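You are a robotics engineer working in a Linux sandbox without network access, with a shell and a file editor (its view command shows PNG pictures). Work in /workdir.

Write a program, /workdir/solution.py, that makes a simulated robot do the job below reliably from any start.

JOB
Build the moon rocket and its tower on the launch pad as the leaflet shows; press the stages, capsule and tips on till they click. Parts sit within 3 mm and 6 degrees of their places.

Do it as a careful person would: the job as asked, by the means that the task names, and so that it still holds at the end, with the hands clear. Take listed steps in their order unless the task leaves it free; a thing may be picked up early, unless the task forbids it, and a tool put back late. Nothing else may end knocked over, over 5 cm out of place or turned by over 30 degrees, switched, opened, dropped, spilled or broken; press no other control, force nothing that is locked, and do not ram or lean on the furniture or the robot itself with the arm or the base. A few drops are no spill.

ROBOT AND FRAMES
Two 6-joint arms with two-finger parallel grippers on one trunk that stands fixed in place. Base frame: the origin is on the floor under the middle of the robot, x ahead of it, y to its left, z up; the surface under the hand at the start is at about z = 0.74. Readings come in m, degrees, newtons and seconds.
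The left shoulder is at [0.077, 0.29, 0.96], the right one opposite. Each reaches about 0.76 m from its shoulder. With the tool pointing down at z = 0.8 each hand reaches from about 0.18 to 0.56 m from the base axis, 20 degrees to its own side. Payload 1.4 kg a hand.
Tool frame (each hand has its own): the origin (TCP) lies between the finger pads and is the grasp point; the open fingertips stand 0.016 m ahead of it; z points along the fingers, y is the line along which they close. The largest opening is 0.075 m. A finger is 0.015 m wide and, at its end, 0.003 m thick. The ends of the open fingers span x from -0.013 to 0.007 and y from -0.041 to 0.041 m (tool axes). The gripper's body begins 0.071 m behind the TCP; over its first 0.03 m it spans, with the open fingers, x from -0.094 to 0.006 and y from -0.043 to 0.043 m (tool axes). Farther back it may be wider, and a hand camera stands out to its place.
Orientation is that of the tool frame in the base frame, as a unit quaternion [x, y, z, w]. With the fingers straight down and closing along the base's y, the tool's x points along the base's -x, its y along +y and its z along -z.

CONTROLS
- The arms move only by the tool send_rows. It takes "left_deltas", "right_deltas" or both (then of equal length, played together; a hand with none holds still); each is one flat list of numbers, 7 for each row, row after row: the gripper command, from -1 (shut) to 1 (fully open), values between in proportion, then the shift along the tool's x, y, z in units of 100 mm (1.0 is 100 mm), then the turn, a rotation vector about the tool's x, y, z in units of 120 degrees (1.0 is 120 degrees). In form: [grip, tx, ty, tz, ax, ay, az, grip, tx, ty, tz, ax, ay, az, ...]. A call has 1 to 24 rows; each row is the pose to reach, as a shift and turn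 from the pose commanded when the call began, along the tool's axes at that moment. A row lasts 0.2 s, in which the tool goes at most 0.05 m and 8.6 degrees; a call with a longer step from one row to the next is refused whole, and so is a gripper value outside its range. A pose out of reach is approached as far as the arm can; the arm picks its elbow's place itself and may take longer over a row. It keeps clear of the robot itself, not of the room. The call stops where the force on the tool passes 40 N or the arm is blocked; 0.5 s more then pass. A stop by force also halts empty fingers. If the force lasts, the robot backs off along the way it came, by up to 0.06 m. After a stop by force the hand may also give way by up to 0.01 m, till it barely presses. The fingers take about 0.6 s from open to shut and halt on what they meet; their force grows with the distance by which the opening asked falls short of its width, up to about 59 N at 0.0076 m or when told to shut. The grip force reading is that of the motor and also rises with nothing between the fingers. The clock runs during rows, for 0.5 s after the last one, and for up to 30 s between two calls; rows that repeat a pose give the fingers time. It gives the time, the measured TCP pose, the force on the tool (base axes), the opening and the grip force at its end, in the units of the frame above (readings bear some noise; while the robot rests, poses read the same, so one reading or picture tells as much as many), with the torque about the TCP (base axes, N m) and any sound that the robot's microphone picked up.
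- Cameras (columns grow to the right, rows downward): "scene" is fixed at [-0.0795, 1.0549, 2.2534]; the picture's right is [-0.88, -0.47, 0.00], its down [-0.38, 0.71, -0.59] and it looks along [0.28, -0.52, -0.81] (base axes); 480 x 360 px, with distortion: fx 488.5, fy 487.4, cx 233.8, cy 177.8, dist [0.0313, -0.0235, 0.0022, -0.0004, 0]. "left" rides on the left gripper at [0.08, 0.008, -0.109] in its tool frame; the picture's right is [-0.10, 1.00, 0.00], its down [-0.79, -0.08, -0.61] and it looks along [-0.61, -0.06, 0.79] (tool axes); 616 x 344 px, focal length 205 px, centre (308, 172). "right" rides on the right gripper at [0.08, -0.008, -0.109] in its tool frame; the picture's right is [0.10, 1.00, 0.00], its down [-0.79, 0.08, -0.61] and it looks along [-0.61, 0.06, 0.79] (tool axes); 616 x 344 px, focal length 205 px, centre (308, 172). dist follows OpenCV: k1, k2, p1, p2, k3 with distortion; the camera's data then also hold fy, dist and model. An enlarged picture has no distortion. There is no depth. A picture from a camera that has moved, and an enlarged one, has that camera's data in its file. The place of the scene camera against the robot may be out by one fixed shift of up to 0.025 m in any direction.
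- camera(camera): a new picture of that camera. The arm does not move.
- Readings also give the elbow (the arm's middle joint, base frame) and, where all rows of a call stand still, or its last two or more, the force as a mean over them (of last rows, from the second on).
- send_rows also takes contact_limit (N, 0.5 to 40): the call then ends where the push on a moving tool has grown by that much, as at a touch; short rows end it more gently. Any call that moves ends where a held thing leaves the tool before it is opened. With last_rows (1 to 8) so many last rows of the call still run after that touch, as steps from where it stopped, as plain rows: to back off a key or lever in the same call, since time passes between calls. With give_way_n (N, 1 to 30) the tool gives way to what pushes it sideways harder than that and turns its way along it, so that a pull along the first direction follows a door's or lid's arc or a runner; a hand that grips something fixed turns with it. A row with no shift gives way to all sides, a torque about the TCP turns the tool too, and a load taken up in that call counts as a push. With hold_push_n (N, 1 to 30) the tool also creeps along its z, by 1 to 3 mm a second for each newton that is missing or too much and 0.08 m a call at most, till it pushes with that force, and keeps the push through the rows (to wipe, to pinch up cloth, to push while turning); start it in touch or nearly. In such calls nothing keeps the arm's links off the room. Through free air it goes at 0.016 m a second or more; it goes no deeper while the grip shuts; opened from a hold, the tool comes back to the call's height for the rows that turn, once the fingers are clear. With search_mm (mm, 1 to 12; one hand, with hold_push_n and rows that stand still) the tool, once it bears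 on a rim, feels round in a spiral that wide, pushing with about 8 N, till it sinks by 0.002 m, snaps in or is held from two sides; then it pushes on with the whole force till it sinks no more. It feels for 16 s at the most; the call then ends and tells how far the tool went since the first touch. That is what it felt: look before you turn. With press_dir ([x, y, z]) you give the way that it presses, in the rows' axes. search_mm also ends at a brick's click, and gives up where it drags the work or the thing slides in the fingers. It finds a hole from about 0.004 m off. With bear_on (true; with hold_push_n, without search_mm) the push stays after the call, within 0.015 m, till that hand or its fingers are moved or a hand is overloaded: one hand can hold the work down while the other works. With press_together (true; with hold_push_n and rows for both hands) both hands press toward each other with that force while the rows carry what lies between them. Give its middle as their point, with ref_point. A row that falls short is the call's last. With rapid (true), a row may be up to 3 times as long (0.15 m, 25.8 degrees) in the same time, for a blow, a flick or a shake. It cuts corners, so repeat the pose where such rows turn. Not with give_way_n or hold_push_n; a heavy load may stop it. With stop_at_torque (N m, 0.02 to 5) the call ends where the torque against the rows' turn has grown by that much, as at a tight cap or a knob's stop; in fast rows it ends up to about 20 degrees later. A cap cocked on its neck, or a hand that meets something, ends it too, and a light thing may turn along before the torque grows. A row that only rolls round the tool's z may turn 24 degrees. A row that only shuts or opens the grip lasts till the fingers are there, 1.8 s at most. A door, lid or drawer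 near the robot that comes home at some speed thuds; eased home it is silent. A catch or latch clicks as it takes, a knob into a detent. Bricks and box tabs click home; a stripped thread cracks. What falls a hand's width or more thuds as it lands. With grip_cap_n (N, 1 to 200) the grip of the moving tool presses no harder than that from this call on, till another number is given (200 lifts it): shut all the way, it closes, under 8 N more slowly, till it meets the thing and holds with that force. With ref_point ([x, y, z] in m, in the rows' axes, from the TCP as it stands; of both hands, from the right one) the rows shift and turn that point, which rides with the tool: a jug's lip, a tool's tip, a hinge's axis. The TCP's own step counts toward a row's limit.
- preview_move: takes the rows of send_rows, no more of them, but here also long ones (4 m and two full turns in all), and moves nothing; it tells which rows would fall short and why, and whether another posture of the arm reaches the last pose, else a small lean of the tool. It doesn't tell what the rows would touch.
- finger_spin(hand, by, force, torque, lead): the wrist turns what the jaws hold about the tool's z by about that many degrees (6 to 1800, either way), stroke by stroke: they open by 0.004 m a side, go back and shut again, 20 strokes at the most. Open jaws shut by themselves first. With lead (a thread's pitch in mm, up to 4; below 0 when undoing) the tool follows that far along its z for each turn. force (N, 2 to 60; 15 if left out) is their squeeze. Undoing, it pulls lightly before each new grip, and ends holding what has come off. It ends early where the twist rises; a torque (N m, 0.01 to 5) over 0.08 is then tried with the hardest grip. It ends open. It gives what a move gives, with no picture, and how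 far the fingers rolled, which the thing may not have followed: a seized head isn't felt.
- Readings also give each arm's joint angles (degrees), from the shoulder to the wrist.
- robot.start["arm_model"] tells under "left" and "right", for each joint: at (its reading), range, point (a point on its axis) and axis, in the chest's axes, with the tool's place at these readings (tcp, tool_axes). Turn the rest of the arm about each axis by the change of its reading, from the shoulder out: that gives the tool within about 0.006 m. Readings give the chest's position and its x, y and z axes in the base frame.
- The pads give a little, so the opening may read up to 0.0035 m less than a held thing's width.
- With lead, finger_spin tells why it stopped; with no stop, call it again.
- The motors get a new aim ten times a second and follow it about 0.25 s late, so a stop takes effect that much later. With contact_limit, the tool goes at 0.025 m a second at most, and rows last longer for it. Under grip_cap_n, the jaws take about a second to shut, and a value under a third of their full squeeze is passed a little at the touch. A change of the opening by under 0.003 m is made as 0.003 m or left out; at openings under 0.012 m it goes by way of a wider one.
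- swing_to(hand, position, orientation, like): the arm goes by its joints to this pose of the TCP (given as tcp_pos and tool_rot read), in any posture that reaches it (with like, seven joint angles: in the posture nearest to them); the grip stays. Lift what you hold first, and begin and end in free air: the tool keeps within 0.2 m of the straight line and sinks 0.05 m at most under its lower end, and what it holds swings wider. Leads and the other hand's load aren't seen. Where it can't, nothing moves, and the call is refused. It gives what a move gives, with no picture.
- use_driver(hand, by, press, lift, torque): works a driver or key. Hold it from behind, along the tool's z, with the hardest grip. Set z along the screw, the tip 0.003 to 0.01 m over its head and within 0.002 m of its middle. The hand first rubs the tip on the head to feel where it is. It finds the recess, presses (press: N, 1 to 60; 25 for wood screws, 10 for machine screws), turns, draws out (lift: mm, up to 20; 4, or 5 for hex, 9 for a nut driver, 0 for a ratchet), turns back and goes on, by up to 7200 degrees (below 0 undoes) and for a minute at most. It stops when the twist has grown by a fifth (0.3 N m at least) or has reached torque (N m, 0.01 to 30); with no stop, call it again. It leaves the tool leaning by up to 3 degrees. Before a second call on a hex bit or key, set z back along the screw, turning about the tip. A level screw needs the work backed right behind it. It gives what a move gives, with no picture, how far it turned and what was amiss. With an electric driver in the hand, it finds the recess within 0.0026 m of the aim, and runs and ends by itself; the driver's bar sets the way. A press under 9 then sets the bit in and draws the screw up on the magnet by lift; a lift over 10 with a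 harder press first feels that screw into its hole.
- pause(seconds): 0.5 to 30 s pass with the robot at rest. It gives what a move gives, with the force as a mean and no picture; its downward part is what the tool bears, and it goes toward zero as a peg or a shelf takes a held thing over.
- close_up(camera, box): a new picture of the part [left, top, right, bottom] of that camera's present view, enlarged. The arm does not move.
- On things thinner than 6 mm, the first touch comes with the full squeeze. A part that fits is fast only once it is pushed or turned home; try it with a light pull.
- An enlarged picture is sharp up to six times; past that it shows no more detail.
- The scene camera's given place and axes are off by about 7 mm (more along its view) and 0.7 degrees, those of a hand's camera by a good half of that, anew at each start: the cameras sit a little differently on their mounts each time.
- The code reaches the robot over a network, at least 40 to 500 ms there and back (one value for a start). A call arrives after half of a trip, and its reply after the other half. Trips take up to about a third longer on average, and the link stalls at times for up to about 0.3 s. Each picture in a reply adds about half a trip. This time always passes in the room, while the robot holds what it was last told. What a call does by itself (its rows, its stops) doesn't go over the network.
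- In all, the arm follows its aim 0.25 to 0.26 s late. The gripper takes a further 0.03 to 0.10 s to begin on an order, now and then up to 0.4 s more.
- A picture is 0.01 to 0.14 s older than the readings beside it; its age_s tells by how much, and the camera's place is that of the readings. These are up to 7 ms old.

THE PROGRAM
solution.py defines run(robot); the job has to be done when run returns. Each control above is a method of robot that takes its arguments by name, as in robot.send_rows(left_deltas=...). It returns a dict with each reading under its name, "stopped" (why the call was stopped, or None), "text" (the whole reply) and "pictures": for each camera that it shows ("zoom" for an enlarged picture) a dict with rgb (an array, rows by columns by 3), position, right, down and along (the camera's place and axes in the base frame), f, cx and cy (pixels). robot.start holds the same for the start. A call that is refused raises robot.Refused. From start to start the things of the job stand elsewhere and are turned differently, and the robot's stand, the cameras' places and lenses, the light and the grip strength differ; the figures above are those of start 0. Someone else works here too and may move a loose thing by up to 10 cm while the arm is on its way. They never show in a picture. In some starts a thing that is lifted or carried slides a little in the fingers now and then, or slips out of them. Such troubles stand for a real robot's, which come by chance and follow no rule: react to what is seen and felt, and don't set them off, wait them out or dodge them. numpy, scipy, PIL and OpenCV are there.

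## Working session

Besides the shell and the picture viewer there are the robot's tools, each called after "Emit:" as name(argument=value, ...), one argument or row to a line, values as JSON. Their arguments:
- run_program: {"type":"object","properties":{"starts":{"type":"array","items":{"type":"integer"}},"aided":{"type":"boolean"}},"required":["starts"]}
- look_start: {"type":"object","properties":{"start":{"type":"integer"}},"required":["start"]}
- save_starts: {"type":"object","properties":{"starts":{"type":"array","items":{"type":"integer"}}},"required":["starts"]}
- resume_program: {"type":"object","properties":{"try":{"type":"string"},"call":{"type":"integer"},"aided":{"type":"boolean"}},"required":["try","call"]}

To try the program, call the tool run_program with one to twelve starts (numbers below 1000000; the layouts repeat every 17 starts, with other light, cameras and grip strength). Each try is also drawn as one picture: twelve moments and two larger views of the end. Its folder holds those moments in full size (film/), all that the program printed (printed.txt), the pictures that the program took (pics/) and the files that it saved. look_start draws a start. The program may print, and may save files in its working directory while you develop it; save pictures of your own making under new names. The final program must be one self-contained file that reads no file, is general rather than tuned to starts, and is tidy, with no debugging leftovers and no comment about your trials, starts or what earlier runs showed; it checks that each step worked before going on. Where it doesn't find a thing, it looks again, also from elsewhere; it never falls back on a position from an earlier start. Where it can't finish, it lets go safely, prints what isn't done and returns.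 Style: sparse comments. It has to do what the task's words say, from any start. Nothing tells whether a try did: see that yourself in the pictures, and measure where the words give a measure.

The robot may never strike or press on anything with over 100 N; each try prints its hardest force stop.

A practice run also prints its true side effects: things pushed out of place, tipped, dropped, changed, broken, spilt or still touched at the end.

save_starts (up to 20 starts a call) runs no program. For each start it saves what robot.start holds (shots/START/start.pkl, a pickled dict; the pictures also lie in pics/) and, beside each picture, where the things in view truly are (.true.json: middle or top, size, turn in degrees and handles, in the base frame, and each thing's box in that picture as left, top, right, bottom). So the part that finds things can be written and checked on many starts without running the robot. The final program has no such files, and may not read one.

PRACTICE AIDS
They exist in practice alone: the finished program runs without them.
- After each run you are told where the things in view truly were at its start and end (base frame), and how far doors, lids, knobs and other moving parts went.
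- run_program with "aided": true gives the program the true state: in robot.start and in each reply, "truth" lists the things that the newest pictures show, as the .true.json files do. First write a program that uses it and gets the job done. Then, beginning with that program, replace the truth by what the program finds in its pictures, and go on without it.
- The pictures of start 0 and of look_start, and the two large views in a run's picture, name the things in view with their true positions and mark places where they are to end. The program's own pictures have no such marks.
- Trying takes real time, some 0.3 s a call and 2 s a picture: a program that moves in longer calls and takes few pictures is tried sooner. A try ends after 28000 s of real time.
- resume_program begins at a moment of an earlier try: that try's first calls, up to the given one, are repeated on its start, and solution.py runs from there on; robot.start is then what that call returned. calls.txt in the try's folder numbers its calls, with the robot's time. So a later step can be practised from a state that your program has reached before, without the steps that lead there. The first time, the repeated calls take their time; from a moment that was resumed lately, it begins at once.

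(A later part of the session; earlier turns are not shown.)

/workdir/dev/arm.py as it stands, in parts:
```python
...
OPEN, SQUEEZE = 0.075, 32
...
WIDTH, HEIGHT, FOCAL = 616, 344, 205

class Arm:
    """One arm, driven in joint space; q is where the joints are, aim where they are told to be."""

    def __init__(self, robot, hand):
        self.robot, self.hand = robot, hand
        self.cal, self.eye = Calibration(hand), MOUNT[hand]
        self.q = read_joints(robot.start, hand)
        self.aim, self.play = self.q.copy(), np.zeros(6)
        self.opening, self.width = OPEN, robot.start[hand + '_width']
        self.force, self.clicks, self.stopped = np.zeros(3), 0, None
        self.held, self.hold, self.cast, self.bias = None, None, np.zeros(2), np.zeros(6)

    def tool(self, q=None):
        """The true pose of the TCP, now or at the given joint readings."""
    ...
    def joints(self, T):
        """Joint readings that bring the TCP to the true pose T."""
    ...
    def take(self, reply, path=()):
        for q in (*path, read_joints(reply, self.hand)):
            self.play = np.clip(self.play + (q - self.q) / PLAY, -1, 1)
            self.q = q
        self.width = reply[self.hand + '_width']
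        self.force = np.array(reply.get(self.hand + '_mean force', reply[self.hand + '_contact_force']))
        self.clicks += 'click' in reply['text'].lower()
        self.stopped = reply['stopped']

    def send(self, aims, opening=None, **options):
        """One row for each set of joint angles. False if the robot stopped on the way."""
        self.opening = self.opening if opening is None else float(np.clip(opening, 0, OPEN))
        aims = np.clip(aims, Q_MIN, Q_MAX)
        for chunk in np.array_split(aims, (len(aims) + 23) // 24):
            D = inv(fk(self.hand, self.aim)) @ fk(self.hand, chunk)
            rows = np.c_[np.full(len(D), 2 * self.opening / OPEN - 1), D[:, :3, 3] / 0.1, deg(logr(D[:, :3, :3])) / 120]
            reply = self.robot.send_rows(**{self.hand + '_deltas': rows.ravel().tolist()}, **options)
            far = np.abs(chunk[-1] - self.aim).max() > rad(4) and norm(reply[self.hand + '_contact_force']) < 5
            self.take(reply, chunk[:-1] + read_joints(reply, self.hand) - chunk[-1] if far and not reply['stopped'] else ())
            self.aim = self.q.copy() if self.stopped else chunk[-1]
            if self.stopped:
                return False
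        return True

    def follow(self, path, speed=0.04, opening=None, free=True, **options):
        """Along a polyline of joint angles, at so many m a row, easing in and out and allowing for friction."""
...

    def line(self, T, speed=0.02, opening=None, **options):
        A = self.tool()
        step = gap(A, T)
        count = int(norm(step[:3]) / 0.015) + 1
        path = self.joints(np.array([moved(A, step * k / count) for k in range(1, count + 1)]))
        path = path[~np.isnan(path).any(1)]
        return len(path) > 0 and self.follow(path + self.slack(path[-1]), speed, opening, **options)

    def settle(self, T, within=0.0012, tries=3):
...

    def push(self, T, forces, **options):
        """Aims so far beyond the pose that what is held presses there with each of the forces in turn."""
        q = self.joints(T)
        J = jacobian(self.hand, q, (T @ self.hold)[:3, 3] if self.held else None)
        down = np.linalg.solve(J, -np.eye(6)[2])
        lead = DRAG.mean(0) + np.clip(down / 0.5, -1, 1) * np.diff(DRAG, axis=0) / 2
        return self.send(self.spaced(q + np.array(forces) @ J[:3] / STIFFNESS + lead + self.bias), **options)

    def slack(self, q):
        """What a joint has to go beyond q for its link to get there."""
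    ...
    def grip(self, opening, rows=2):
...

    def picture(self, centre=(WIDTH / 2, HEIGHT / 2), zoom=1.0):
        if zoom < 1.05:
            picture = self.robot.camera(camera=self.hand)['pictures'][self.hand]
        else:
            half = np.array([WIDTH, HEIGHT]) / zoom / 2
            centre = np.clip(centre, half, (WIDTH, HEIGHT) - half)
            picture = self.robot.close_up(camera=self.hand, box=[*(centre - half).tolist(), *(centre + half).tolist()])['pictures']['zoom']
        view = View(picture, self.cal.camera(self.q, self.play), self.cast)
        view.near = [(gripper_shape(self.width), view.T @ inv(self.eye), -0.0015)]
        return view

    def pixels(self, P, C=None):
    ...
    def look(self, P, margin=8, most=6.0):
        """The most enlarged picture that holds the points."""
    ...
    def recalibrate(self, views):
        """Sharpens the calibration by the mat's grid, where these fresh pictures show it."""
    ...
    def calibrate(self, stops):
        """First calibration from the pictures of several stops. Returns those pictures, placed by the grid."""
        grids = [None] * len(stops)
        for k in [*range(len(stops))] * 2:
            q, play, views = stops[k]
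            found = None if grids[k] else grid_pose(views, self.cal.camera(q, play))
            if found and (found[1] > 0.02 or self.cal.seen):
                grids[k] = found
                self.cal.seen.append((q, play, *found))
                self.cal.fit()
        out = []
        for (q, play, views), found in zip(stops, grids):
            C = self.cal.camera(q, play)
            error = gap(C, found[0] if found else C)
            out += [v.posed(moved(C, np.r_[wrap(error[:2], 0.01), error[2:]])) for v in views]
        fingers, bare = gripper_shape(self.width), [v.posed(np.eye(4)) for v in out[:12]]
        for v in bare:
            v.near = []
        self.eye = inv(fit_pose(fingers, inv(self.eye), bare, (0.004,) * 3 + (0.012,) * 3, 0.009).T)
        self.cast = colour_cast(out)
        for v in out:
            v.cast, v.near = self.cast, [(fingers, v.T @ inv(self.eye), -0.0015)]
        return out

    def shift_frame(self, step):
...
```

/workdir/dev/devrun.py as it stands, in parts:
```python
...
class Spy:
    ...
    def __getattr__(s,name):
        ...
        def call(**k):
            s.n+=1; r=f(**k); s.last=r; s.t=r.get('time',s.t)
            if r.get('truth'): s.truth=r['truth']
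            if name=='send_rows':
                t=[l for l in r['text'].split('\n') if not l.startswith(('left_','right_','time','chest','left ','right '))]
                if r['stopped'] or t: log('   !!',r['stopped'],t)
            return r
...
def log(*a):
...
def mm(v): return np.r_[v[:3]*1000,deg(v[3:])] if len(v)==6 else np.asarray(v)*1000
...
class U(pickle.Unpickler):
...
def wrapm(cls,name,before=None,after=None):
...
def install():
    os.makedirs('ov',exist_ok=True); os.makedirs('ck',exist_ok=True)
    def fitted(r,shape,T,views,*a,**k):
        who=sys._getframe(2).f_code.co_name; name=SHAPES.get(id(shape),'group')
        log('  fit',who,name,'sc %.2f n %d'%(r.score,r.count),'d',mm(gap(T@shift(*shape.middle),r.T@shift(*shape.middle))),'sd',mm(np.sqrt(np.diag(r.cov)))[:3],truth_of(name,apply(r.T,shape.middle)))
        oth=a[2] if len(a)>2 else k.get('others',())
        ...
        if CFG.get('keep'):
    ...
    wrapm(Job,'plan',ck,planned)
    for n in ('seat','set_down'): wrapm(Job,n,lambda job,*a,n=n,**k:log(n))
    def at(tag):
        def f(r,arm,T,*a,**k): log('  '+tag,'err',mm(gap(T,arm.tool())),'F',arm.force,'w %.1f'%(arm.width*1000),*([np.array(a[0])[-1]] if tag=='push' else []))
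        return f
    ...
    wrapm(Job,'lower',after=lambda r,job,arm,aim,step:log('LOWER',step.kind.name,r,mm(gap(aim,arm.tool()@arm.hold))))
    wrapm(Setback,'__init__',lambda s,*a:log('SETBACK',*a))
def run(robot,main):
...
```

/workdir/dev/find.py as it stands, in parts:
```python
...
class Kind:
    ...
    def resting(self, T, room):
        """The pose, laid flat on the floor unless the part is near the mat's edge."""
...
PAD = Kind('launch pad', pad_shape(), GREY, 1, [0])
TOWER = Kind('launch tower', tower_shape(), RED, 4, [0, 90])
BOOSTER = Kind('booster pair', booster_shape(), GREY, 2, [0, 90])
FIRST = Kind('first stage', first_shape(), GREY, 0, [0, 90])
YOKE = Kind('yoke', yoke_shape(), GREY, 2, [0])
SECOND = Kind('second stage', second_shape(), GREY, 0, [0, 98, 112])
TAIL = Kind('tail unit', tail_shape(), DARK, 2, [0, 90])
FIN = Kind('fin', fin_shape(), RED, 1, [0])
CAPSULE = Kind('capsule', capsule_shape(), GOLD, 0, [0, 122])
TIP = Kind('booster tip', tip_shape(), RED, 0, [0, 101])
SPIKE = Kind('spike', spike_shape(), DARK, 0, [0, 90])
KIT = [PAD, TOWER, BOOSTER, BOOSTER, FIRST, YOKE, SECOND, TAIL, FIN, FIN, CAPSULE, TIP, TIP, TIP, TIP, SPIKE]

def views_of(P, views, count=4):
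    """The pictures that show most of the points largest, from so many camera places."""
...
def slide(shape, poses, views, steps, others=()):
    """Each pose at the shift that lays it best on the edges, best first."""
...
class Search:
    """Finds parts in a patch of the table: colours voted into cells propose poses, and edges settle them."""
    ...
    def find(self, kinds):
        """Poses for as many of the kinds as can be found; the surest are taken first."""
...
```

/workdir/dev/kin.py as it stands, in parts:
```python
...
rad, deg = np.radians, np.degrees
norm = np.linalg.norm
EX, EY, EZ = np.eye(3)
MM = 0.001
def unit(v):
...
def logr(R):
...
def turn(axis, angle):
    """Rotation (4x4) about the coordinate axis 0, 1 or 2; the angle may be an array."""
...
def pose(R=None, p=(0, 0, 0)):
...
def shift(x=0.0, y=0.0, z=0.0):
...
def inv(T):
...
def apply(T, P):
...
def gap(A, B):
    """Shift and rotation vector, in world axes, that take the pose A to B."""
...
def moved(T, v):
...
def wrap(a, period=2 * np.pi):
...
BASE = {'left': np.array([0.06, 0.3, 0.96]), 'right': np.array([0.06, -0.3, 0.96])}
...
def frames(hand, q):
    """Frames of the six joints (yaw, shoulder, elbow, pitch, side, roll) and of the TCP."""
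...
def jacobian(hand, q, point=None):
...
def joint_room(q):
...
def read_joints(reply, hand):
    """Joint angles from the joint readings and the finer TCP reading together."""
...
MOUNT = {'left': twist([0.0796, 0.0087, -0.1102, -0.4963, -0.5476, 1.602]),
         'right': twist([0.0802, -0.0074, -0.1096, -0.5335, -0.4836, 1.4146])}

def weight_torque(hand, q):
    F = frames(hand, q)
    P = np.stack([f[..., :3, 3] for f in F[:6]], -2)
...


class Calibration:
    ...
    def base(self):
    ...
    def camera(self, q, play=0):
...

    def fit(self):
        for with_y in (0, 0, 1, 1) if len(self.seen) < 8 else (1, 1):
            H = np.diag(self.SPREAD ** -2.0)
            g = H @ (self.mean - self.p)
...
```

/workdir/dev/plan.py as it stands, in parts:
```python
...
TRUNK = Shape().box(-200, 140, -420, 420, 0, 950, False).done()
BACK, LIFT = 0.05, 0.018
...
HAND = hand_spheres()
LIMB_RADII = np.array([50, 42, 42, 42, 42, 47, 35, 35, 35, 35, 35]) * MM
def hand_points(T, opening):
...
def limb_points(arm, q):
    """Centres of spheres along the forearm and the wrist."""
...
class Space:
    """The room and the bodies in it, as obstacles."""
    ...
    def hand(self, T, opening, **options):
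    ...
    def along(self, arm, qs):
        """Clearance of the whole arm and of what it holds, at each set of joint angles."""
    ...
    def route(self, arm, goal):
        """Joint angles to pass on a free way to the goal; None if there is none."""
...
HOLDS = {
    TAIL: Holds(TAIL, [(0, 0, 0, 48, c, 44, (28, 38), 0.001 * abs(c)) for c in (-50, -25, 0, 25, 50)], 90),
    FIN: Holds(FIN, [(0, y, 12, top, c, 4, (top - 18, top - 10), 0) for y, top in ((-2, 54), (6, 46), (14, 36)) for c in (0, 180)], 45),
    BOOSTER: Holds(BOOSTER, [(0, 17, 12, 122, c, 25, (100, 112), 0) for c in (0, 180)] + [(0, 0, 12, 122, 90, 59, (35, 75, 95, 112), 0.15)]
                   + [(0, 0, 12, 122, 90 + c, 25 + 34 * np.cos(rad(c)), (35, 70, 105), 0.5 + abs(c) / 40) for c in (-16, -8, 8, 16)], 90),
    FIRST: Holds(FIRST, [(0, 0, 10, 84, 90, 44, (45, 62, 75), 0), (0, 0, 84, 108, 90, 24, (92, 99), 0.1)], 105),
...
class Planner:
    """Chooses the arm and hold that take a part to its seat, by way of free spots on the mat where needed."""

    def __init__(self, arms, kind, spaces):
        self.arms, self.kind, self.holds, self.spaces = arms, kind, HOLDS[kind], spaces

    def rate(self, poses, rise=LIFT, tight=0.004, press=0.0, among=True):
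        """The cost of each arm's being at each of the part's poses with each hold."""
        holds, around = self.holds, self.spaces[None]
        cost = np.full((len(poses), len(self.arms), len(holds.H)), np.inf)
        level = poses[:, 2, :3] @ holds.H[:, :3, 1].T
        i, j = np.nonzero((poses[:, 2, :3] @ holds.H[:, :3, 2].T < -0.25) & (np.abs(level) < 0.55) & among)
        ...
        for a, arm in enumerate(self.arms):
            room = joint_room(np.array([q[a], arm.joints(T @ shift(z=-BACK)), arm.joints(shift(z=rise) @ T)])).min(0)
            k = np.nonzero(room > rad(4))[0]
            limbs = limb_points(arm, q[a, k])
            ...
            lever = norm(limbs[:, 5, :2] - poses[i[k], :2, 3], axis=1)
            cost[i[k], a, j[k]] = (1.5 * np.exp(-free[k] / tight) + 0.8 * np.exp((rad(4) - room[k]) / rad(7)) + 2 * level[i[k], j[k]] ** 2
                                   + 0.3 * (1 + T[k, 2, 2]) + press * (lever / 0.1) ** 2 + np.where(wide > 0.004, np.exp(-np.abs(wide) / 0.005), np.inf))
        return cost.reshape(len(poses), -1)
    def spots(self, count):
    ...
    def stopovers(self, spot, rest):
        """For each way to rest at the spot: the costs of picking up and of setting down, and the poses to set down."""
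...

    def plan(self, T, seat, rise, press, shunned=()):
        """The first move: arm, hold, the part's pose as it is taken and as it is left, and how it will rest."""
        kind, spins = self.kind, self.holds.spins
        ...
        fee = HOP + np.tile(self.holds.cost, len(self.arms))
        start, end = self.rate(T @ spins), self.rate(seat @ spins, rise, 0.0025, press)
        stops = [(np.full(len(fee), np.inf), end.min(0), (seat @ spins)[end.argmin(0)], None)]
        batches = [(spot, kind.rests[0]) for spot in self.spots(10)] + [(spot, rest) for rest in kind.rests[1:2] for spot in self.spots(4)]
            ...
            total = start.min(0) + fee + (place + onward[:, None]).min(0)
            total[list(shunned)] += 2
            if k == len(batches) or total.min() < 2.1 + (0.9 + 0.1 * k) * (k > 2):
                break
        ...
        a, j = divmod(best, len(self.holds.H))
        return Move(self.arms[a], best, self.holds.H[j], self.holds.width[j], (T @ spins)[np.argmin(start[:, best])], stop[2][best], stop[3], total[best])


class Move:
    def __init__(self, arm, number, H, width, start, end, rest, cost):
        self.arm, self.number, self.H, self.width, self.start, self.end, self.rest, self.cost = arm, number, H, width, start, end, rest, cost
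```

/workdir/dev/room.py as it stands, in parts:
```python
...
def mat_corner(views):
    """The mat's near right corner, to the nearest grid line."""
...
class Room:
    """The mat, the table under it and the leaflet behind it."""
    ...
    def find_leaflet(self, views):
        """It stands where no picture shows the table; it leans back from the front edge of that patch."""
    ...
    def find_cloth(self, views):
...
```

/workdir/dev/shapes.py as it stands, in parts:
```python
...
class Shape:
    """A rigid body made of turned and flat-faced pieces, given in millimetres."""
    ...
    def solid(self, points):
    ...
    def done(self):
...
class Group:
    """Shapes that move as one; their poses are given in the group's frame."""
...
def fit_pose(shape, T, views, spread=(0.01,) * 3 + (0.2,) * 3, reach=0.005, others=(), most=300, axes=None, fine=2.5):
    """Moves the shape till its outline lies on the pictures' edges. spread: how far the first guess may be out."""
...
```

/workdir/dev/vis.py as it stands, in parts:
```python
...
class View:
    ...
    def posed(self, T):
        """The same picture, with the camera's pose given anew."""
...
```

```bash
cd /workdir/dev; cp job.py old/job_v1.py; cp arm.py old/arm_v1.py; cp plan.py old/plan_v1.py; python3 - <<'E'
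def sub(p,pairs):
    s=open(p).read()
    for a,b in pairs:
        assert s.count(a)==1,(p,a,s.count(a)); s=s.replace(a,b)
    open(p,'w').write(s)
sub('kin.py',[("""    def fit(self):
        for with_y in (0, 0, 1, 1) if len(self.seen) < 8 else (1, 1):
""","""    def fit(self, first=False):
        for with_y in (0, 0, 1, 1) if first else (1, 1):
"""),
("""def weight_torque(hand, q):
""","""def leeway(hand, q):
    \"\"\"How far the posture is from the ends of the joints and from the trunk, as an angle.\"\"\"
    F = frames(hand, q)
    lens = (F[6] @ MOUNT[hand])[..., :3, 3]
    ahead = np.min([F[4][..., 0, 3], F[5][..., 0, 3], lens[..., 0] + np.maximum(0, lens[..., 2] - 0.88)], 0) - 0.18
    return np.fmin(joint_room(q), np.minimum(4 * ahead, rad(142) - q[..., 2]))


def weight_torque(hand, q):
""")])
sub('arm.py',[("""class Arm:
""","""class Setback(Exception):
    \"\"\"A move went wrong; it is planned anew.\"\"\"


class Arm:
"""),
("""        self.held, self.hold, self.cast, self.bias = None, None, np.zeros(2), np.zeros(6)
""","""        self.held, self.hold, self.cast, self.bias = None, None, np.zeros(2), np.zeros(6)
        self.at_rest = True
"""),
("""        self.clicks += 'click' in reply['text'].lower()
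        self.stopped = reply['stopped']
""","""        self.clicks += any(sound in str(reply.get('heard')) for sound in ('snap', 'click'))
        self.stopped = reply['stopped']
        if self.stopped:
            self.aim = self.q.copy()
        if self.held and self.width < 0.0015:
            thing, self.held = self.held, None
            thing.T, thing.lost = self.tool() @ self.hold, True
            raise Setback('the %s has slipped out of the fingers' % thing.kind.name)
"""),
("""            self.take(reply, chunk[:-1] + read_joints(reply, self.hand) - chunk[-1] if far and not reply['stopped'] else ())
            self.aim = self.q.copy() if self.stopped else chunk[-1]
""","""            self.aim, self.at_rest = chunk[-1], False
            self.take(reply, chunk[:-1] + read_joints(reply, self.hand) - chunk[-1] if far and not reply['stopped'] else ())
"""),
("""    def line(self, T, speed=0.02, opening=None, **options):
        A = self.tool()
""","""    def line(self, T, speed=0.02, opening=None, free=True):
        A = self.tool()
"""),
("""        return len(path) > 0 and self.follow(path + self.slack(path[-1]), speed, opening, **options)
""","""        return len(path) > 0 and self.follow(path + self.slack(path[-1]), speed, opening, free)

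    def reach(self, T, speed):
        \"\"\"A straight move that has to arrive.\"\"\"
        if not self.line(T, speed) or norm(gap(self.tool(), T)[:3]) > 0.008:
            raise Setback('the %s hand did not get there' % self.hand)
"""),
("""    def picture(self, centre=(WIDTH / 2, HEIGHT / 2), zoom=1.0):
""","""    def rest(self):
        for _ in range(0 if self.at_rest else 5):
            before = self.q
            self.take(self.robot.pause(seconds=0.5))
            if np.abs(self.q - before).max() < rad(0.15):
                break
        self.at_rest = True

    def picture(self, centre=(WIDTH / 2, HEIGHT / 2), zoom=1.0):
        self.rest()
"""),
("""                self.cal.seen.append((q, play, *found))
                self.cal.fit()
""","""                self.cal.seen.append((q, play, *found))
                self.cal.fit(True)
"""),
])
sub('plan.py',[("""    def __init__(self, arms, kind, spaces):
        self.arms, self.kind, self.holds, self.spaces = arms, kind, HOLDS[kind], spaces

    def rate(self, poses, rise=LIFT, tight=0.004, press=0.0, among=True):
        \"\"\"The cost of each arm's being at each of the part's poses with each hold.\"\"\"
        holds, around = self.holds, self.spaces[None]
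""","""    def __init__(self, arms, kind, spaces):
        self.arms, self.kind, self.holds, self.spaces = arms, kind, HOLDS[kind], spaces

    def rate(self, poses, step=None, among=True):
        \"\"\"The cost of each arm's being at each of the part's poses with each hold, at the step's seat or else on the table.\"\"\"
        holds, around = self.holds, self.spaces[None]
        rise, tight, press, care = (step.rise, 0.0025, 0.3 * step.clicks, 1) if step else (LIFT, 0.004, 0, 0.4)
"""),
("""            room = joint_room(np.array([q[a], arm.joints(T @ shift(z=-BACK)), arm.joints(shift(z=rise) @ T)])).min(0)
""","""            room = leeway(arm.hand, np.array([q[a], arm.joints(T @ shift(z=-BACK)), arm.joints(shift(z=rise) @ T)])).min(0)
"""),
("""            cost[i[k], a, j[k]] = (1.5 * np.exp(-free[k] / tight) + 0.8 * np.exp((rad(4) - room[k]) / rad(7)) + 2 * level[i[k], j[k]] ** 2
""","""            awkward = 2 * np.exp((rad(36) - q[a, k, 2]) / rad(7)) + 2 * np.maximum(0, T[k, 2, :3] @ arm.eye[:3, 2] + 0.4)
            cost[i[k], a, j[k]] = (1.5 * np.exp(-free[k] / tight) + 0.8 * np.exp((rad(4) - room[k]) / rad(7)) + 2 * level[i[k], j[k]] ** 2 + care * awkward
"""),
("""    def plan(self, T, seat, rise, press, shunned=()):
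""","""    def plan(self, T, seat, step, shunned=()):
"""),
("""self.rate(seat @ spins, rise, 0.0025, press)
""","""self.rate(seat @ spins, step)
        for move in shunned:
            apart = norm(logr(move.H[:3, :3].T @ self.holds.H[:, :3, :3]), axis=1)
            fee.reshape(len(self.arms), -1)[self.arms.index(move.arm)] += 1.2 * np.exp(-apart / rad(25))
"""),
("""            total[list(shunned)] += 2
""",""),
("""        return Move(self.arms[a], best, self.holds.H[j], self.holds.width[j], (T @ spins)[np.argmin(start[:, best])], stop[2][best], stop[3], total[best])
""","""        return Move(self.arms[a], self.holds.H[j], self.holds.width[j], (T @ spins)[np.argmin(start[:, best])], stop[2][best], stop[3], total[best])

    def way_out(self, arm):
        \"\"\"A move that leaves the part on the mat as it now sits in the fingers.\"\"\"
        self.arms, self.holds = [arm], copy.copy(self.holds)
        self.holds.H, self.holds.width = inv(arm.hold)[None], np.array([arm.width + 0.001])
        stops = [(place[0] + 0.7 * k + 3 * norm((state - arm.tool())[:2, 3]), end[0], state) for k, rest in enumerate(self.kind.rests[:2])
                 for spot in self.spots(5) for _, place, end, state in self.stopovers(spot, rest)]
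        cost, end, state = min(stops, key=lambda s: s[0], default=(np.inf, None, None))
        return Move(arm, self.holds.H[0], arm.width, None, end, state, cost) if cost < np.inf else None
"""),
("""    def __init__(self, arm, number, H, width, start, end, rest, cost):
        self.arm, self.number, self.H, self.width, self.start, self.end, self.rest, self.cost = arm, number, H, width, start, end, rest, cost
""","""    def __init__(self, arm, H, width, start, end, rest, cost):
        self.arm, self.H, self.width, self.start, self.end, self.rest, self.cost = arm, H, width, start, end, rest, cost
"""),
])
E
cat > job.py <<'E'
from plan import *

SURVEY = {'left': [[15, 0, 100, 70, -10, 35], [-40, 20, 80, 80, -30, 105], [25, 30, 65, 80, -10, 100],
                   [20, 30, 60, 80, 0, -40], [30, 25, 80, 75, 35, -100], [-20, -15, 110, 55, 0, -80]],
          'right': [[10, 5, 95, 75, -15, 10], [5, -5, 115, 60, -35, 100], [45, -5, 115, 20, 10, 100],
                    [15, 20, 75, 80, 10, -30], [35, 30, 70, 80, 25, -95], [5, 25, 75, 70, 5, -80]]}
PARK = {'left': rad([50, -20, 115, 50, 0, 0]), 'right': rad([-12, -25, 120, 55, 0, 0])}


class Step:
    """A step of the leaflet, in mm: the seat on the pad, how deep the part goes on and from how high it comes down.

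    A part that clicks has a ledge: the height and the width at which fingertips can bear on it."""

    def __init__(self, kind, seat, entry, rise, host, ledge=None):
        self.kind, self.seat, self.entry, self.rise = kind, turn(2, rad(seat[3])) @ shift(*np.array(seat[:3]) * MM), entry * MM, rise * MM
        self.host, self.clicks, self.ledge = host, bool(ledge), np.array(ledge or ()) * MM


STEPS = [Step(TAIL, (0, 0, 0, 0), 10.5, 40, PAD),
         *(Step(FIN, (0, 36, 0, yaw), 30, 55, TAIL) for yaw in (0, 180)),
         *(Step(BOOSTER, (36, 0, 0, yaw), 11.4, 65, PAD) for yaw in (0, 180)),
         Step(FIRST, (0, 0, 38, 0), 10, 115, TAIL, (84, 24)),
         Step(YOKE, (0, 0, 122, 0), 26, 50, FIRST),
         *(Step(TIP, (x, y, 126, 0), 11, 50, BOOSTER, (26, 17)) for x, y in PINS),
         Step(SECOND, (0, 0, 136, 0), 12, 45, FIRST, (46, 16)),
         Step(CAPSULE, (0, 0, 182, 0), 9, 35, SECOND, (27, 7)),
         Step(SPIKE, (0, 0, 209, 0), 7, 30, CAPSULE),
         Step(TOWER, (*SOCKET, 0, 0), 13.6, 40, PAD)]


class Thing:
    def __init__(self, kind, T):
        self.kind, self.T, self.step, self.lost = kind, T, None, True

    def points(self):
        return apply(self.T, self.kind.skin)


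def alike(kind, T, like):
    """Of the poses in which the part looks as it does at T, the one nearest to the other pose."""
    D = inv(T) @ like
    angle = np.arctan2(D[1, 0] - D[0, 1], D[0, 0] + D[1, 1])
    return T @ turn(2, angle - wrap(angle, 2 * np.pi / kind.fold) if kind.fold else angle)


def arm_body(arm, q):
    body, around = Shape(), unit([p for p in product((-1, 0, 1), repeat=3) if any(p)])
    for P, radii in ((hand_points(arm.tool(q), OPEN), HAND[:, 3]), (limb_points(arm, q), LIMB_RADII)):
        P = (P[:, None] + radii[:, None, None] * around).reshape(-1, 3)
        body.solid(P[np.argmax(P @ around.T, 0)] / MM)
    return body.done(), np.eye(4)


class Job:
    def __init__(self, robot):
        self.arms = [Arm(robot, hand) for hand in BASE]
        self.things = [Thing(kind, shift(0.45, 0.1, MAT_Z)) for kind in KIT]
        self.pad, self.room = self.things[0], None

    # Knowing where things are

    def survey(self):
        self.arms[1].follow([PARK['right']])
        views, corner = [], None
        for arm in self.arms:
            stops = []
            for q in SURVEY[arm.hand]:
                arm.follow([rad(q)])
                tiles = arm.tiles()
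                stops.append((arm.q, arm.play, tiles))
            arm.follow([PARK[arm.hand]])
            seen = arm.calibrate(stops)
            own = mat_corner(seen)
            corner = own if corner is None else corner
            arm.shift_frame(corner - own)
            views += [v.posed(shift(*(corner - own)) @ v.T) for v in seen]
        self.room = Room(corner)
        self.room.find_leaflet(views)
        self.room.find_cloth(views)
        for thing in self.search(views, np.zeros(2), 1):
            if thing.kind in STANDS:
                self.room.fixtures.append((STANDS[thing.kind], thing.T))

    def search(self, views, centre, radius):
        found = []
        for kind, fit in Search(self.room, views, centre - radius, centre + radius, self.bodies()).find([t.kind for t in self.things if t.lost]):
            thing = min((t for t in self.things if t.lost and t.kind is kind), key=lambda t: norm((t.T - fit.T)[:2, 3]))
            if thing is self.pad:
                self.move_pad(kind.resting(fit.T, self.room))
            thing.T, thing.lost = kind.resting(fit.T, self.room), False
            found.append(thing)
        return found

    def look_round(self, point, count=3):
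        """Pictures of a place from several sides."""
        rng, choices, views, sides = np.random.default_rng(len(self.arms[0].cal.seen)), [], [], [EZ * -1]
        for arm in self.arms:
            qs = rng.uniform(rad([-80, -25, 50, -20, -50, -110]), rad([80, 50, 130, 80, 50, 110]), (20000, 6))
            C = arm.cal.camera(qs)
            away, local = C[:, :3, 3] - point, apply(inv(C), point[None])[:, 0]
            good = norm(unit(local) - (0, -0.35, 0.94), axis=1) < 0.3
            good &= (np.abs(norm(away, axis=1) - 0.27) < 0.06) & (unit(away)[:, 2] > 0.6) & (leeway(arm.hand, qs) > rad(5))
            qs, away = qs[good][:150], away[good][:150]
            free = self.space(arm).along(arm, qs) > 0.025 if len(qs) else []
            choices += [(arm, q, side) for q, side in zip(qs[free], unit(away[free]))]
        while choices and len(sides) <= count:
            arm, q, side = choices.pop(int(np.argmax([norm(c[2] - sides, axis=1).min() + c[2][2] for c in choices])))
            self.clear_way(arm)
            if self.space(arm).route(arm, q) is not None:
                self.go(arm, q, OPEN)
                views += arm.recalibrate(arm.tiles())
                sides.append(side)
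        return views

    def seek(self, thing):
        """Looks for a lost thing: round its last place, then all over the table."""
        patches = [(*(self.room.low + (0.16, y)), MAT_Z) for y in (0.05, 0.28, 0.52, 0.75)]
        last, views = np.r_[thing.T[:2, 3], MAT_Z], []
        for point in [last] + sorted(np.array(patches), key=lambda p: norm(p - last)):
            fresh = self.look_round(point)
            for other in self.things:
                if not other.lost and not other.step and norm((other.T[:3, 3] - point)[:2]) < 0.16:
                    fit = self.measure(other, views_of(other.points(), fresh), 0.004, 0.002)
                    other.lost = fit.count > 80 and fit.score < 0.7 * other.kind.need
            views += fresh
            self.search(views, point[:2], 0.2 if point is last else 0.3)
            if not thing.lost:
                return
        raise Impasse('the %s is nowhere to be seen' % thing.kind.name)

    def bodies(self, *skip):
        return [(t.kind.shape, t.T) for t in self.things if t not in skip and not t.lost]

    def screens(self, *skip):
        return [(shape, T, -0.001) for shape, T in self.bodies(*skip)]

    def assembly(self):
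        return [t for t in self.things if t.step or t is self.pad]

    def move_pad(self, T):
        change = T @ inv(self.pad.T)
        for thing in self.assembly():
            thing.T = change @ thing.T

    def measure(self, thing, views, reach, loose):
        spread = (loose, loose, 0.0008, 0.03, 0.03, 30 * loose)
        return fit_pose(thing.kind.shape, thing.T, views, spread, reach, self.screens(thing)) if views else Fit(thing.T, 0.0, 0, None)

    def sight(self, arm, thing, reach, loose):
        """Takes a close look at a part that is to be picked up."""
        fit = self.measure(thing, [arm.look(thing.points(), 2000 * reach + 4)], reach, loose)
        if fit.score < thing.kind.need or fit.count < 30:
            thing.lost = True
            raise Setback('the %s is not where it was' % thing.kind.name)
        thing.T = alike(thing.kind, fit.T, thing.T)

    def sight_pad(self, arm):
        """The pad's pose as the arm sees it from where it is."""
        built = self.assembly()
        group = Group([(t.kind.shape, inv(self.pad.T) @ t.T) for t in built], np.zeros(3))
        views = arm.recalibrate([arm.look(np.vstack([t.points() for t in built]), 12)])
        screens = self.screens(arm.held, *built) + [(arm.held.kind.shape, arm.tool() @ arm.hold, -0.002)]
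        fits = []
        for step in 0.008 * np.array([(0, 0, 0), EX, -EX, EY, -EY, EZ, -EZ]):
            if max((f.score for f in fits), default=0) < 0.42:
                fits.append(fit_pose(group, shift(*step) @ self.pad.T, views, (0.004, 0.004, 0.002, 0.008, 0.008, 0.03), 0.008, screens, 500))
        fit = max(fits, key=lambda f: f.score)
        if fit.score < 0.3:
            self.pad.lost = fit.count > 100
            raise Setback('the pad is not where it was')
        self.move_pad(fit.T)
        return fit.T

    def sight_host(self, arm, step, goal):
        """The part's seat, from a close look at what it goes on."""
        thing, kind = arm.held, step.kind
        host = min((t for t in self.assembly() if t.kind is step.host), key=lambda t: norm((t.T - goal)[:2, 3]))
        nominal = self.pad.T @ (host.step.seat if host.step else np.eye(4))
        around = apply(shift(z=step.entry) @ goal, kind.skin[kind.skin[:, 2] < 0.02] * (1.6, 1.6, 0))
        views = [arm.look(np.vstack([apply(arm.tool() @ arm.hold, kind.skin), around, around - 0.02 * EZ]), 14)]
        self.check_hold(arm, views)
        held = [(kind.shape, arm.tool() @ arm.hold, -0.001)]
        spread = (0.0012, 0.0012, 0.0004, 0.005, 0.005, 0.03 if host.step else 0.005)
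        fit = fit_pose(host.kind.shape, host.T, views, spread, 0.003, self.screens(thing, host) + held)
        return alike(host.kind, fit.T, nominal) @ inv(nominal) @ goal

    def check_hold(self, arm, views=None, fresh=False):
        """Measures how the part sits in the fingers; a change within the picture's doubt is left out."""
        views = views or [arm.look(apply(arm.tool() @ arm.hold, arm.held.kind.skin), 18)]
        kind, T, screens = arm.held.kind, arm.tool(), self.screens(arm.held)
        spread = np.array([0.0015, 0.0005, 0.0015, 0.03, 0.06, 0.03])
        fit = fit_pose(kind.shape, T @ arm.hold, views, spread, 0.004, screens, axes=T[:3, :3])
        if fit.score < kind.need + 0.12:
            for angle, (x, z) in product(rad([0, 12, -12, 28, -28]), ((0, 0), (0, 0.006), (0.006, 0.002), (-0.006, 0.002))):
                other = fit_pose(kind.shape, T @ shift(x, 0, z) @ turn(1, angle) @ arm.hold, views, 2.5 * spread, 0.005, screens, 200, T[:3, :3])
                fit = other if other.score > fit.score + 0.05 and other.count > 0.5 * fit.count else fit
        if fit.score < 0.8 * kind.need:
            raise Setback('the %s has shifted in the fingers' % kind.name)
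        found, middle = alike(kind, fit.T, T @ arm.hold), shift(*kind.shape.middle)
        change = gap(T @ arm.hold @ middle, found @ middle)
        if fresh or change @ np.linalg.solve(fit.cov, change) > 9:
            arm.hold = inv(T) @ found

    # Moving through the room

    def robot_bodies(self, arm, parked=False):
        return [(TRUNK, arm.cal.base())] + [arm_body(a, PARK[a.hand] if parked else a.q) for a in self.arms if a is not arm]

    def space(self, arm, *skip, parked=False):
        robot = self.robot_bodies(arm, parked) if arm else []
        return Space(self.room, self.bodies(*skip) + self.room.fixtures + self.room.leaflet + robot)

    def go(self, arm, goal, opening=None):
        """Through free air to the joint angles or the pose."""
        goal = arm.joints(goal) if goal.ndim > 1 else goal
        arm.opening = opening or arm.opening
        way = None if np.isnan(goal).any() else self.space(arm, arm.held).route(arm, goal)
        if way is None:
            raise Setback('there is no free way for the %s hand' % arm.hand)
        if not arm.follow(way, 0.03 if arm.held else 0.04):
            raise Setback('the %s hand was stopped: %s' % (arm.hand, arm.stopped))

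    def clear_way(self, arm=None):
        for other in self.arms:
            if other is not arm and np.abs(other.q - PARK[other.hand]).max() > rad(5):
                self.go(other, PARK[other.hand])

    def planner(self, thing):
        spaces = {None: self.space(None, thing)}
        for arm in self.arms:
            spaces[arm] = self.space(arm, thing, parked=True)
            spaces[arm, 'robot'] = Space(self.room, self.robot_bodies(arm, True))
        return Planner(self.arms, thing.kind, spaces)

    def plan(self, thing, step, shunned):
        return self.planner(thing).plan(thing.T, self.pad.T @ step.seat, step, shunned)

    # Handling parts

    def widest(self, thing, T, width, gaps):
        """The opening that leaves the fingers most room on both their sides."""
        openings = np.minimum(width + 2 * np.array(gaps), OPEN)
        space = self.space(None, thing)
        free = np.min([space.hand(np.tile(T @ shift(z=-back), (len(gaps), 1, 1)), openings, floor=4) for back in (0, 0.01, 0.025)], 0)
        return openings[np.argmax(np.minimum(free, (openings - width) / 2))]

    def pick(self, thing, move):
        arm, kind = move.arm, thing.kind
        thing.T = move.start
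        opening = self.widest(thing, thing.T @ move.H, move.width, (0.002, 0.003, 0.004, 0.006, 0.008, 0.01))
        self.go(arm, thing.T @ move.H @ shift(z=-BACK), opening)
        arm.recalibrate([arm.picture(arm.pixels(apply(thing.T, kind.shape.middle)), 2.0)])
        self.sight(arm, thing, 0.006, 0.004)
        try:
            arm.reach(thing.T @ move.H @ shift(z=-0.02), 0.012)
            self.sight(arm, thing, 0.003, 0.002)
            grasp = thing.T @ move.H
            arm.reach(grasp @ shift(z=-0.008), 0.006)
            arm.reach(grasp, 0.004)
            arm.settle(grasp, 0.0018, 2)
            arm.grip(0)
            if not max(0.002, move.width - 0.005) < arm.width < move.width + 0.003:
                arm.grip(opening)
                raise Setback('the fingers closed beside the ' + kind.name)
        except Setback:
            arm.line(thing.T @ move.H @ shift(z=-BACK), 0.012)
            raise
        arm.held, arm.hold = thing, inv(arm.tool()) @ thing.T
        arm.hold = shift(y=(inv(move.H) - arm.hold)[1, 3]) @ arm.hold
        arm.line(shift(z=LIFT) @ grasp, 0.008)
        arm.line(shift(z=LIFT + 0.01) @ grasp @ shift(z=-0.025))
        self.check_hold(arm, fresh=True)

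    def let_go(self, arm):
        thing, T = arm.held, arm.tool()
        thing.T, arm.held = T @ arm.hold, None
        arm.grip(self.widest(thing, T, arm.width + 0.002, (0.002, 0.003, 0.004, 0.006)), 3)

    def back_off(self, arm):
        arm.line(arm.tool() @ shift(z=-BACK), 0.012)

    def set_down(self, move, careful=True):
        arm, thing = move.arm, move.arm.held
        end = alike(thing.kind, move.end, move.end @ move.H @ arm.hold) @ inv(arm.hold)
        self.go(arm, shift(z=LIFT + 0.01) @ end @ shift(z=-0.025))
        arm.recalibrate([arm.picture(arm.pixels(apply(move.end, thing.kind.shape.middle)), 2.0)])
        if careful:
            self.check_hold(arm)
        end = alike(thing.kind, move.end, end @ arm.hold) @ inv(arm.hold)
        arm.line(shift(z=0.007) @ end, 0.008)
        arm.line(shift(z=-0.002) @ end, 0.003, free=False)
        self.let_go(arm)
        thing.T = shift(*(thing.T[:3, 3] - move.end[:3, 3]) * (1, 1, 0)) @ move.rest
        self.back_off(arm)

    def free_hands(self):
        for arm in self.arms:
            if arm.held:
                move = self.planner(arm.held).way_out(arm)
                if move is None:
                    spot = shift(*self.planner(arm.held).spots(1)[0] - (arm.tool() @ arm.hold)[:3, 3]) @ arm.tool()
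                    lowest = min(apply(spot @ arm.hold, arm.held.kind.skin)[:, 2].min(), (hand_points(spot, arm.width)[:, 2] - HAND[:, 3]).min())
                    end = shift(z=MAT_Z + 0.002 - lowest) @ spot @ arm.hold
                    move = Move(arm, inv(arm.hold), arm.width, None, end, end, 0)
                self.set_down(move, False)

    def lower(self, arm, aim, step):
        """Feeds the part down, wiggling it where it sticks. True once it is in."""
        def height():
            return (arm.tool() @ arm.hold - aim)[2, 3]
        end = aim @ inv(arm.hold)
        while height() > (0.5 * step.entry if step.clicks else 0.0015):
            before = height()
            enough = max(before - 0.003, 0.0015)
            arm.line(shift(z=max(before - 0.008, -0.003)) @ end, 0.003, free=False)
            if height() > enough:
                ahead = unit(np.r_[(aim - arm.tool() @ arm.hold)[:2, 3], 0])
                sways = [ahead, ahead, np.cross(EZ, ahead), -ahead, -ahead, np.cross(ahead, EZ), ahead, 0, 0]
                arm.push(shift(z=height() - 0.003) @ end, [2.2 * sway - 2.5 * EZ for sway in sways])
                if height() > enough:
                    return height() < min(0.003, 0.35 * step.entry)
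        return True

    def press(self, arm, T, point, forces, clicks):
        """Presses harder and harder till the part clicks, then eases off."""
        for force in forces:
            if not arm.push(T, [-EZ * f for f in (force - 2.5, force - 1, force, force)], point) or arm.clicks > clicks:
                break
        arm.push(shift(z=force * 0.0003) @ T if arm.stopped else T, [-EZ * f for f in np.linspace(0 if arm.stopped else force, -2, int(force / 4) + 3)[1:]], point)

    def bear_down(self, arm, thing, step, clicks):
        """Presses a part home with the fingertips on its ledge, where they cannot slide."""
        (height, width), T = step.ledge, arm.tool()
        ends = apply(pose(T[:3, :3]), [(-0.0076, 0, 0.0195), (0.0054, 0, 0.016)])
        ledge = apply(thing.T, height * EZ)
        T = pose(T[:3, :3], ledge - np.average(ends, 0, np.exp(-ends[:, 2] / 0.002)))
        arm.line(shift(z=0.003) @ T, 0.005)
        arm.grip(width - 0.003, 3)
        self.press(arm, T, ledge, range(14, 38, 4), clicks)
        arm.grip(width + 0.01, 3)

    def seat(self, step, move):
        arm, thing, kind = move.arm, move.arm.held, step.kind
        spin = inv(self.pad.T @ step.seat) @ alike(kind, move.end, move.end @ move.H @ arm.hold)
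        berth = shift(y=0.003 * (kind is FIN))
        self.go(arm, shift(z=step.rise) @ self.pad.T @ step.seat @ spin @ berth @ inv(arm.hold))
        self.check_hold(arm)
        goal, clicks, allowance = self.sight_pad(arm) @ step.seat @ spin, arm.clicks, np.zeros(3)
        end = goal @ inv(arm.hold)
        if not joint_room(arm.joints(end)) > 0 or self.space(None, thing).hand(end[None], arm.width + 0.001)[0] < -0.0025:
            raise Setback('the %s cannot be put on as it sits in the fingers' % kind.name)
        arm.settle(shift(z=step.rise) @ goal @ berth @ inv(arm.hold), 0.002, 2)
        try:
            arm.reach(shift(z=step.entry + 0.009) @ goal @ berth @ inv(arm.hold), 0.008)
            for attempt in range(10):
                aim = self.sight_host(arm, step, goal)
                scatter = 0.0007 * np.sqrt(max(0, attempt - 1)) * np.array([np.cos(2.4 * attempt), np.sin(2.4 * attempt), 0])
                arm.line(shift(*allowance + scatter + (step.entry + 0.003) * EZ) @ aim @ inv(arm.hold), 0.004)
                if self.lower(arm, shift(*allowance + scatter) @ aim, step):
                    break
                allowance = (allowance + 0.6 * (aim[:3, 3] + scatter - (arm.tool() @ arm.hold)[:3, 3]) * (1, 1, 0)).clip(-0.004, 0.004)
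                arm.line(shift(z=step.entry + 0.009 - (arm.tool() @ arm.hold - aim)[2, 3]) @ arm.tool(), 0.005, free=False)
            else:
                raise Setback('the %s does not go on' % kind.name)
        except Setback:
            arm.line(shift(z=step.rise - (arm.tool() @ arm.hold - goal)[2, 3]) @ arm.tool(), 0.008)
            raise
        end = shift(*(arm.tool() @ arm.hold - aim)[:2, 3] / 2) @ aim @ inv(arm.hold)
        self.press(arm, end, aim[:3, 3], (5, 11, 15, 18, 21, 24) if step.clicks else (4,), clicks)
        self.let_go(arm)
        thing.T = aim
        if step.clicks and arm.clicks == clicks:
            self.bear_down(arm, thing, step, clicks)
        self.back_off(arm)
        self.confirm(arm, thing, step, arm.clicks > clicks)

    def confirm(self, arm, thing, step, clicked):
        """Checks that the part has stayed on its seat."""
        aim = thing.T
        fit = fit_pose(thing.kind.shape, aim, [arm.look(thing.points(), 14)], (0.002,) * 3 + (0.04,) * 3, 0.004, self.screens(thing))
        off = gap(aim, fit.T)
        if not clicked:
            if fit.score < 0.7 * thing.kind.need and fit.count > 40:
                thing.lost = True
                raise Setback('the %s has not stayed on' % thing.kind.name)
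            if step.clicks or off[2] > 0.003 or norm(off[:2]) > 0.004 or norm(off[3:5]) > rad(6):
                thing.T = fit.T
                raise Setback('the %s is not home' % thing.kind.name)
        thing.T, thing.step = moved(aim, off * (1, 1, 0, 0, 0, 1)), step

    # The job

    def advance(self, step, shunned):
        """One move of a part: to its seat, or to a spot from where it gets there."""
        self.free_hands()
        parts = sorted((t for t in self.things if t.kind is step.kind and not t.step), key=lambda t: norm((t.T - self.pad.T)[:2, 3]))
        for thing in (self.pad, *parts):
            if thing.lost:
                self.seek(thing)
        thing, move = next(((t, m) for t in parts for m in [self.plan(t, step, shunned)] if m), (None, None))
        if not move:
            raise Impasse('no hand can bring the %s to its seat' % step.kind.name)
        shunned.append(move)
        self.clear_way(move.arm)
        self.pick(thing, move)
        self.seat(step, move) if move.rest is None else self.set_down(move)
        shunned.pop()

    def do(self, step):
        shunned = []
        for _ in range(14):
            if any(t.step is step for t in self.things):
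                return
            try:
                self.advance(step, shunned)
            except Setback as why:
                print('%s; trying again' % why)
        raise Impasse('the %s would not go on' % step.kind.name)


class Impasse(Exception):
    """A step cannot be done."""
E
python3 - <<'E'
def sub(p,pairs):
    s=open(p).read()
    for a,b in pairs:
        assert s.count(a)==1,(p,a,s.count(a)); s=s.replace(a,b)
    open(p,'w').write(s)
sub('arm.py',[("""    def push(self, T, forces, **options):
        \"\"\"Aims so far beyond the pose that what is held presses there with each of the forces in turn.\"\"\"
        q = self.joints(T)
        J = jacobian(self.hand, q, (T @ self.hold)[:3, 3] if self.held else None)
""","""    def push(self, T, forces, point=None):
        \"\"\"Aims so far beyond the pose that the point, or else what is held, presses with each of the forces in turn.\"\"\"
        q = self.joints(T)
        if np.isnan(q).any():
            raise Setback('the %s hand cannot press there' % self.hand)
        J = jacobian(self.hand, q, (T @ self.hold)[:3, 3] if point is None else point)
"""),("""STIFFNESS + lead + self.bias), **options)""","""STIFFNESS + lead + self.bias))""")])
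sub('find.py',[("""KIT = [PAD,""","""STANDS = {FIN: FIN_STAND, TOWER: TOWER_STAND}
KIT = [PAD,""")])
sub('devrun.py',[("""    for n in ('seat','set_down'):""","""    for n in ('seat','set_down','seek','bear_down'):"""),
("""    wrapm(Setback,""","""    wrapm(Job,'search',after=lambda r,job,*a:log('SEARCH',[(t.kind.name,mm(t.T[:3,3]).round(),round(deg(np.arccos(t.T[2,2].clip(-1,1))))) for t in r] if len(r)<5 else len(r),'lost',[t.kind.name for t in job.things if t.lost]))
    wrapm(Job,'confirm',after=lambda r,job,arm,thing,step,c:log('DONE',step.kind.name,c))
    wrapm(Setback,"""),
("""            if name=='send_rows':""","""            if name in('send_rows','pause'):"""),
])
E
cat > sol_dev.py <<'E'
import sys
sys.path.insert(0,'/workdir/dev')
import devrun
from job import *
def main(robot,job,cfg):
    if job is None:
        job=Job(robot); job.survey()
    for step in STEPS[:cfg.get('steps',99)]:
        job.do(step)
    job.clear_way()
def run(robot): devrun.run(robot,main)
E
cp sol_dev.py ../solution.py; echo '{}' > cfg.json; python3 -c "import devrun"; free -m
```

```text
               total        used        free      shared  buff/cache   available
Mem:            3984         356        3519          13         336        3628
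Swap:              0           0           0
```

```bash
cd /workdir/dev; cat > ed.py <<'E'
def sub(p,pairs):
    s=open(p).read()
    for a,b in pairs:
        assert s.count(a)==1,(p,a,s.count(a)); s=s.replace(a,b)
    open(p,'w').write(s)
E
python3 - <<'E'
from ed import sub
sub('arm.py',[("""        self.stopped = reply['stopped']
        if self.stopped:
            self.aim = self.q.copy()
""","""        if reply['stopped']:
            self.aim = self.q.copy()
"""),
("""            self.aim, self.at_rest = chunk[-1], False
""","""            self.aim, self.at_rest, self.stopped = chunk[-1], False, reply['stopped']
"""),
("""            if self.stopped:
                return False
""","""            if self.stopped:
                self.rest()
                return False
""")])
E
python3 -c "import devrun"
```

```text
(no output)
```

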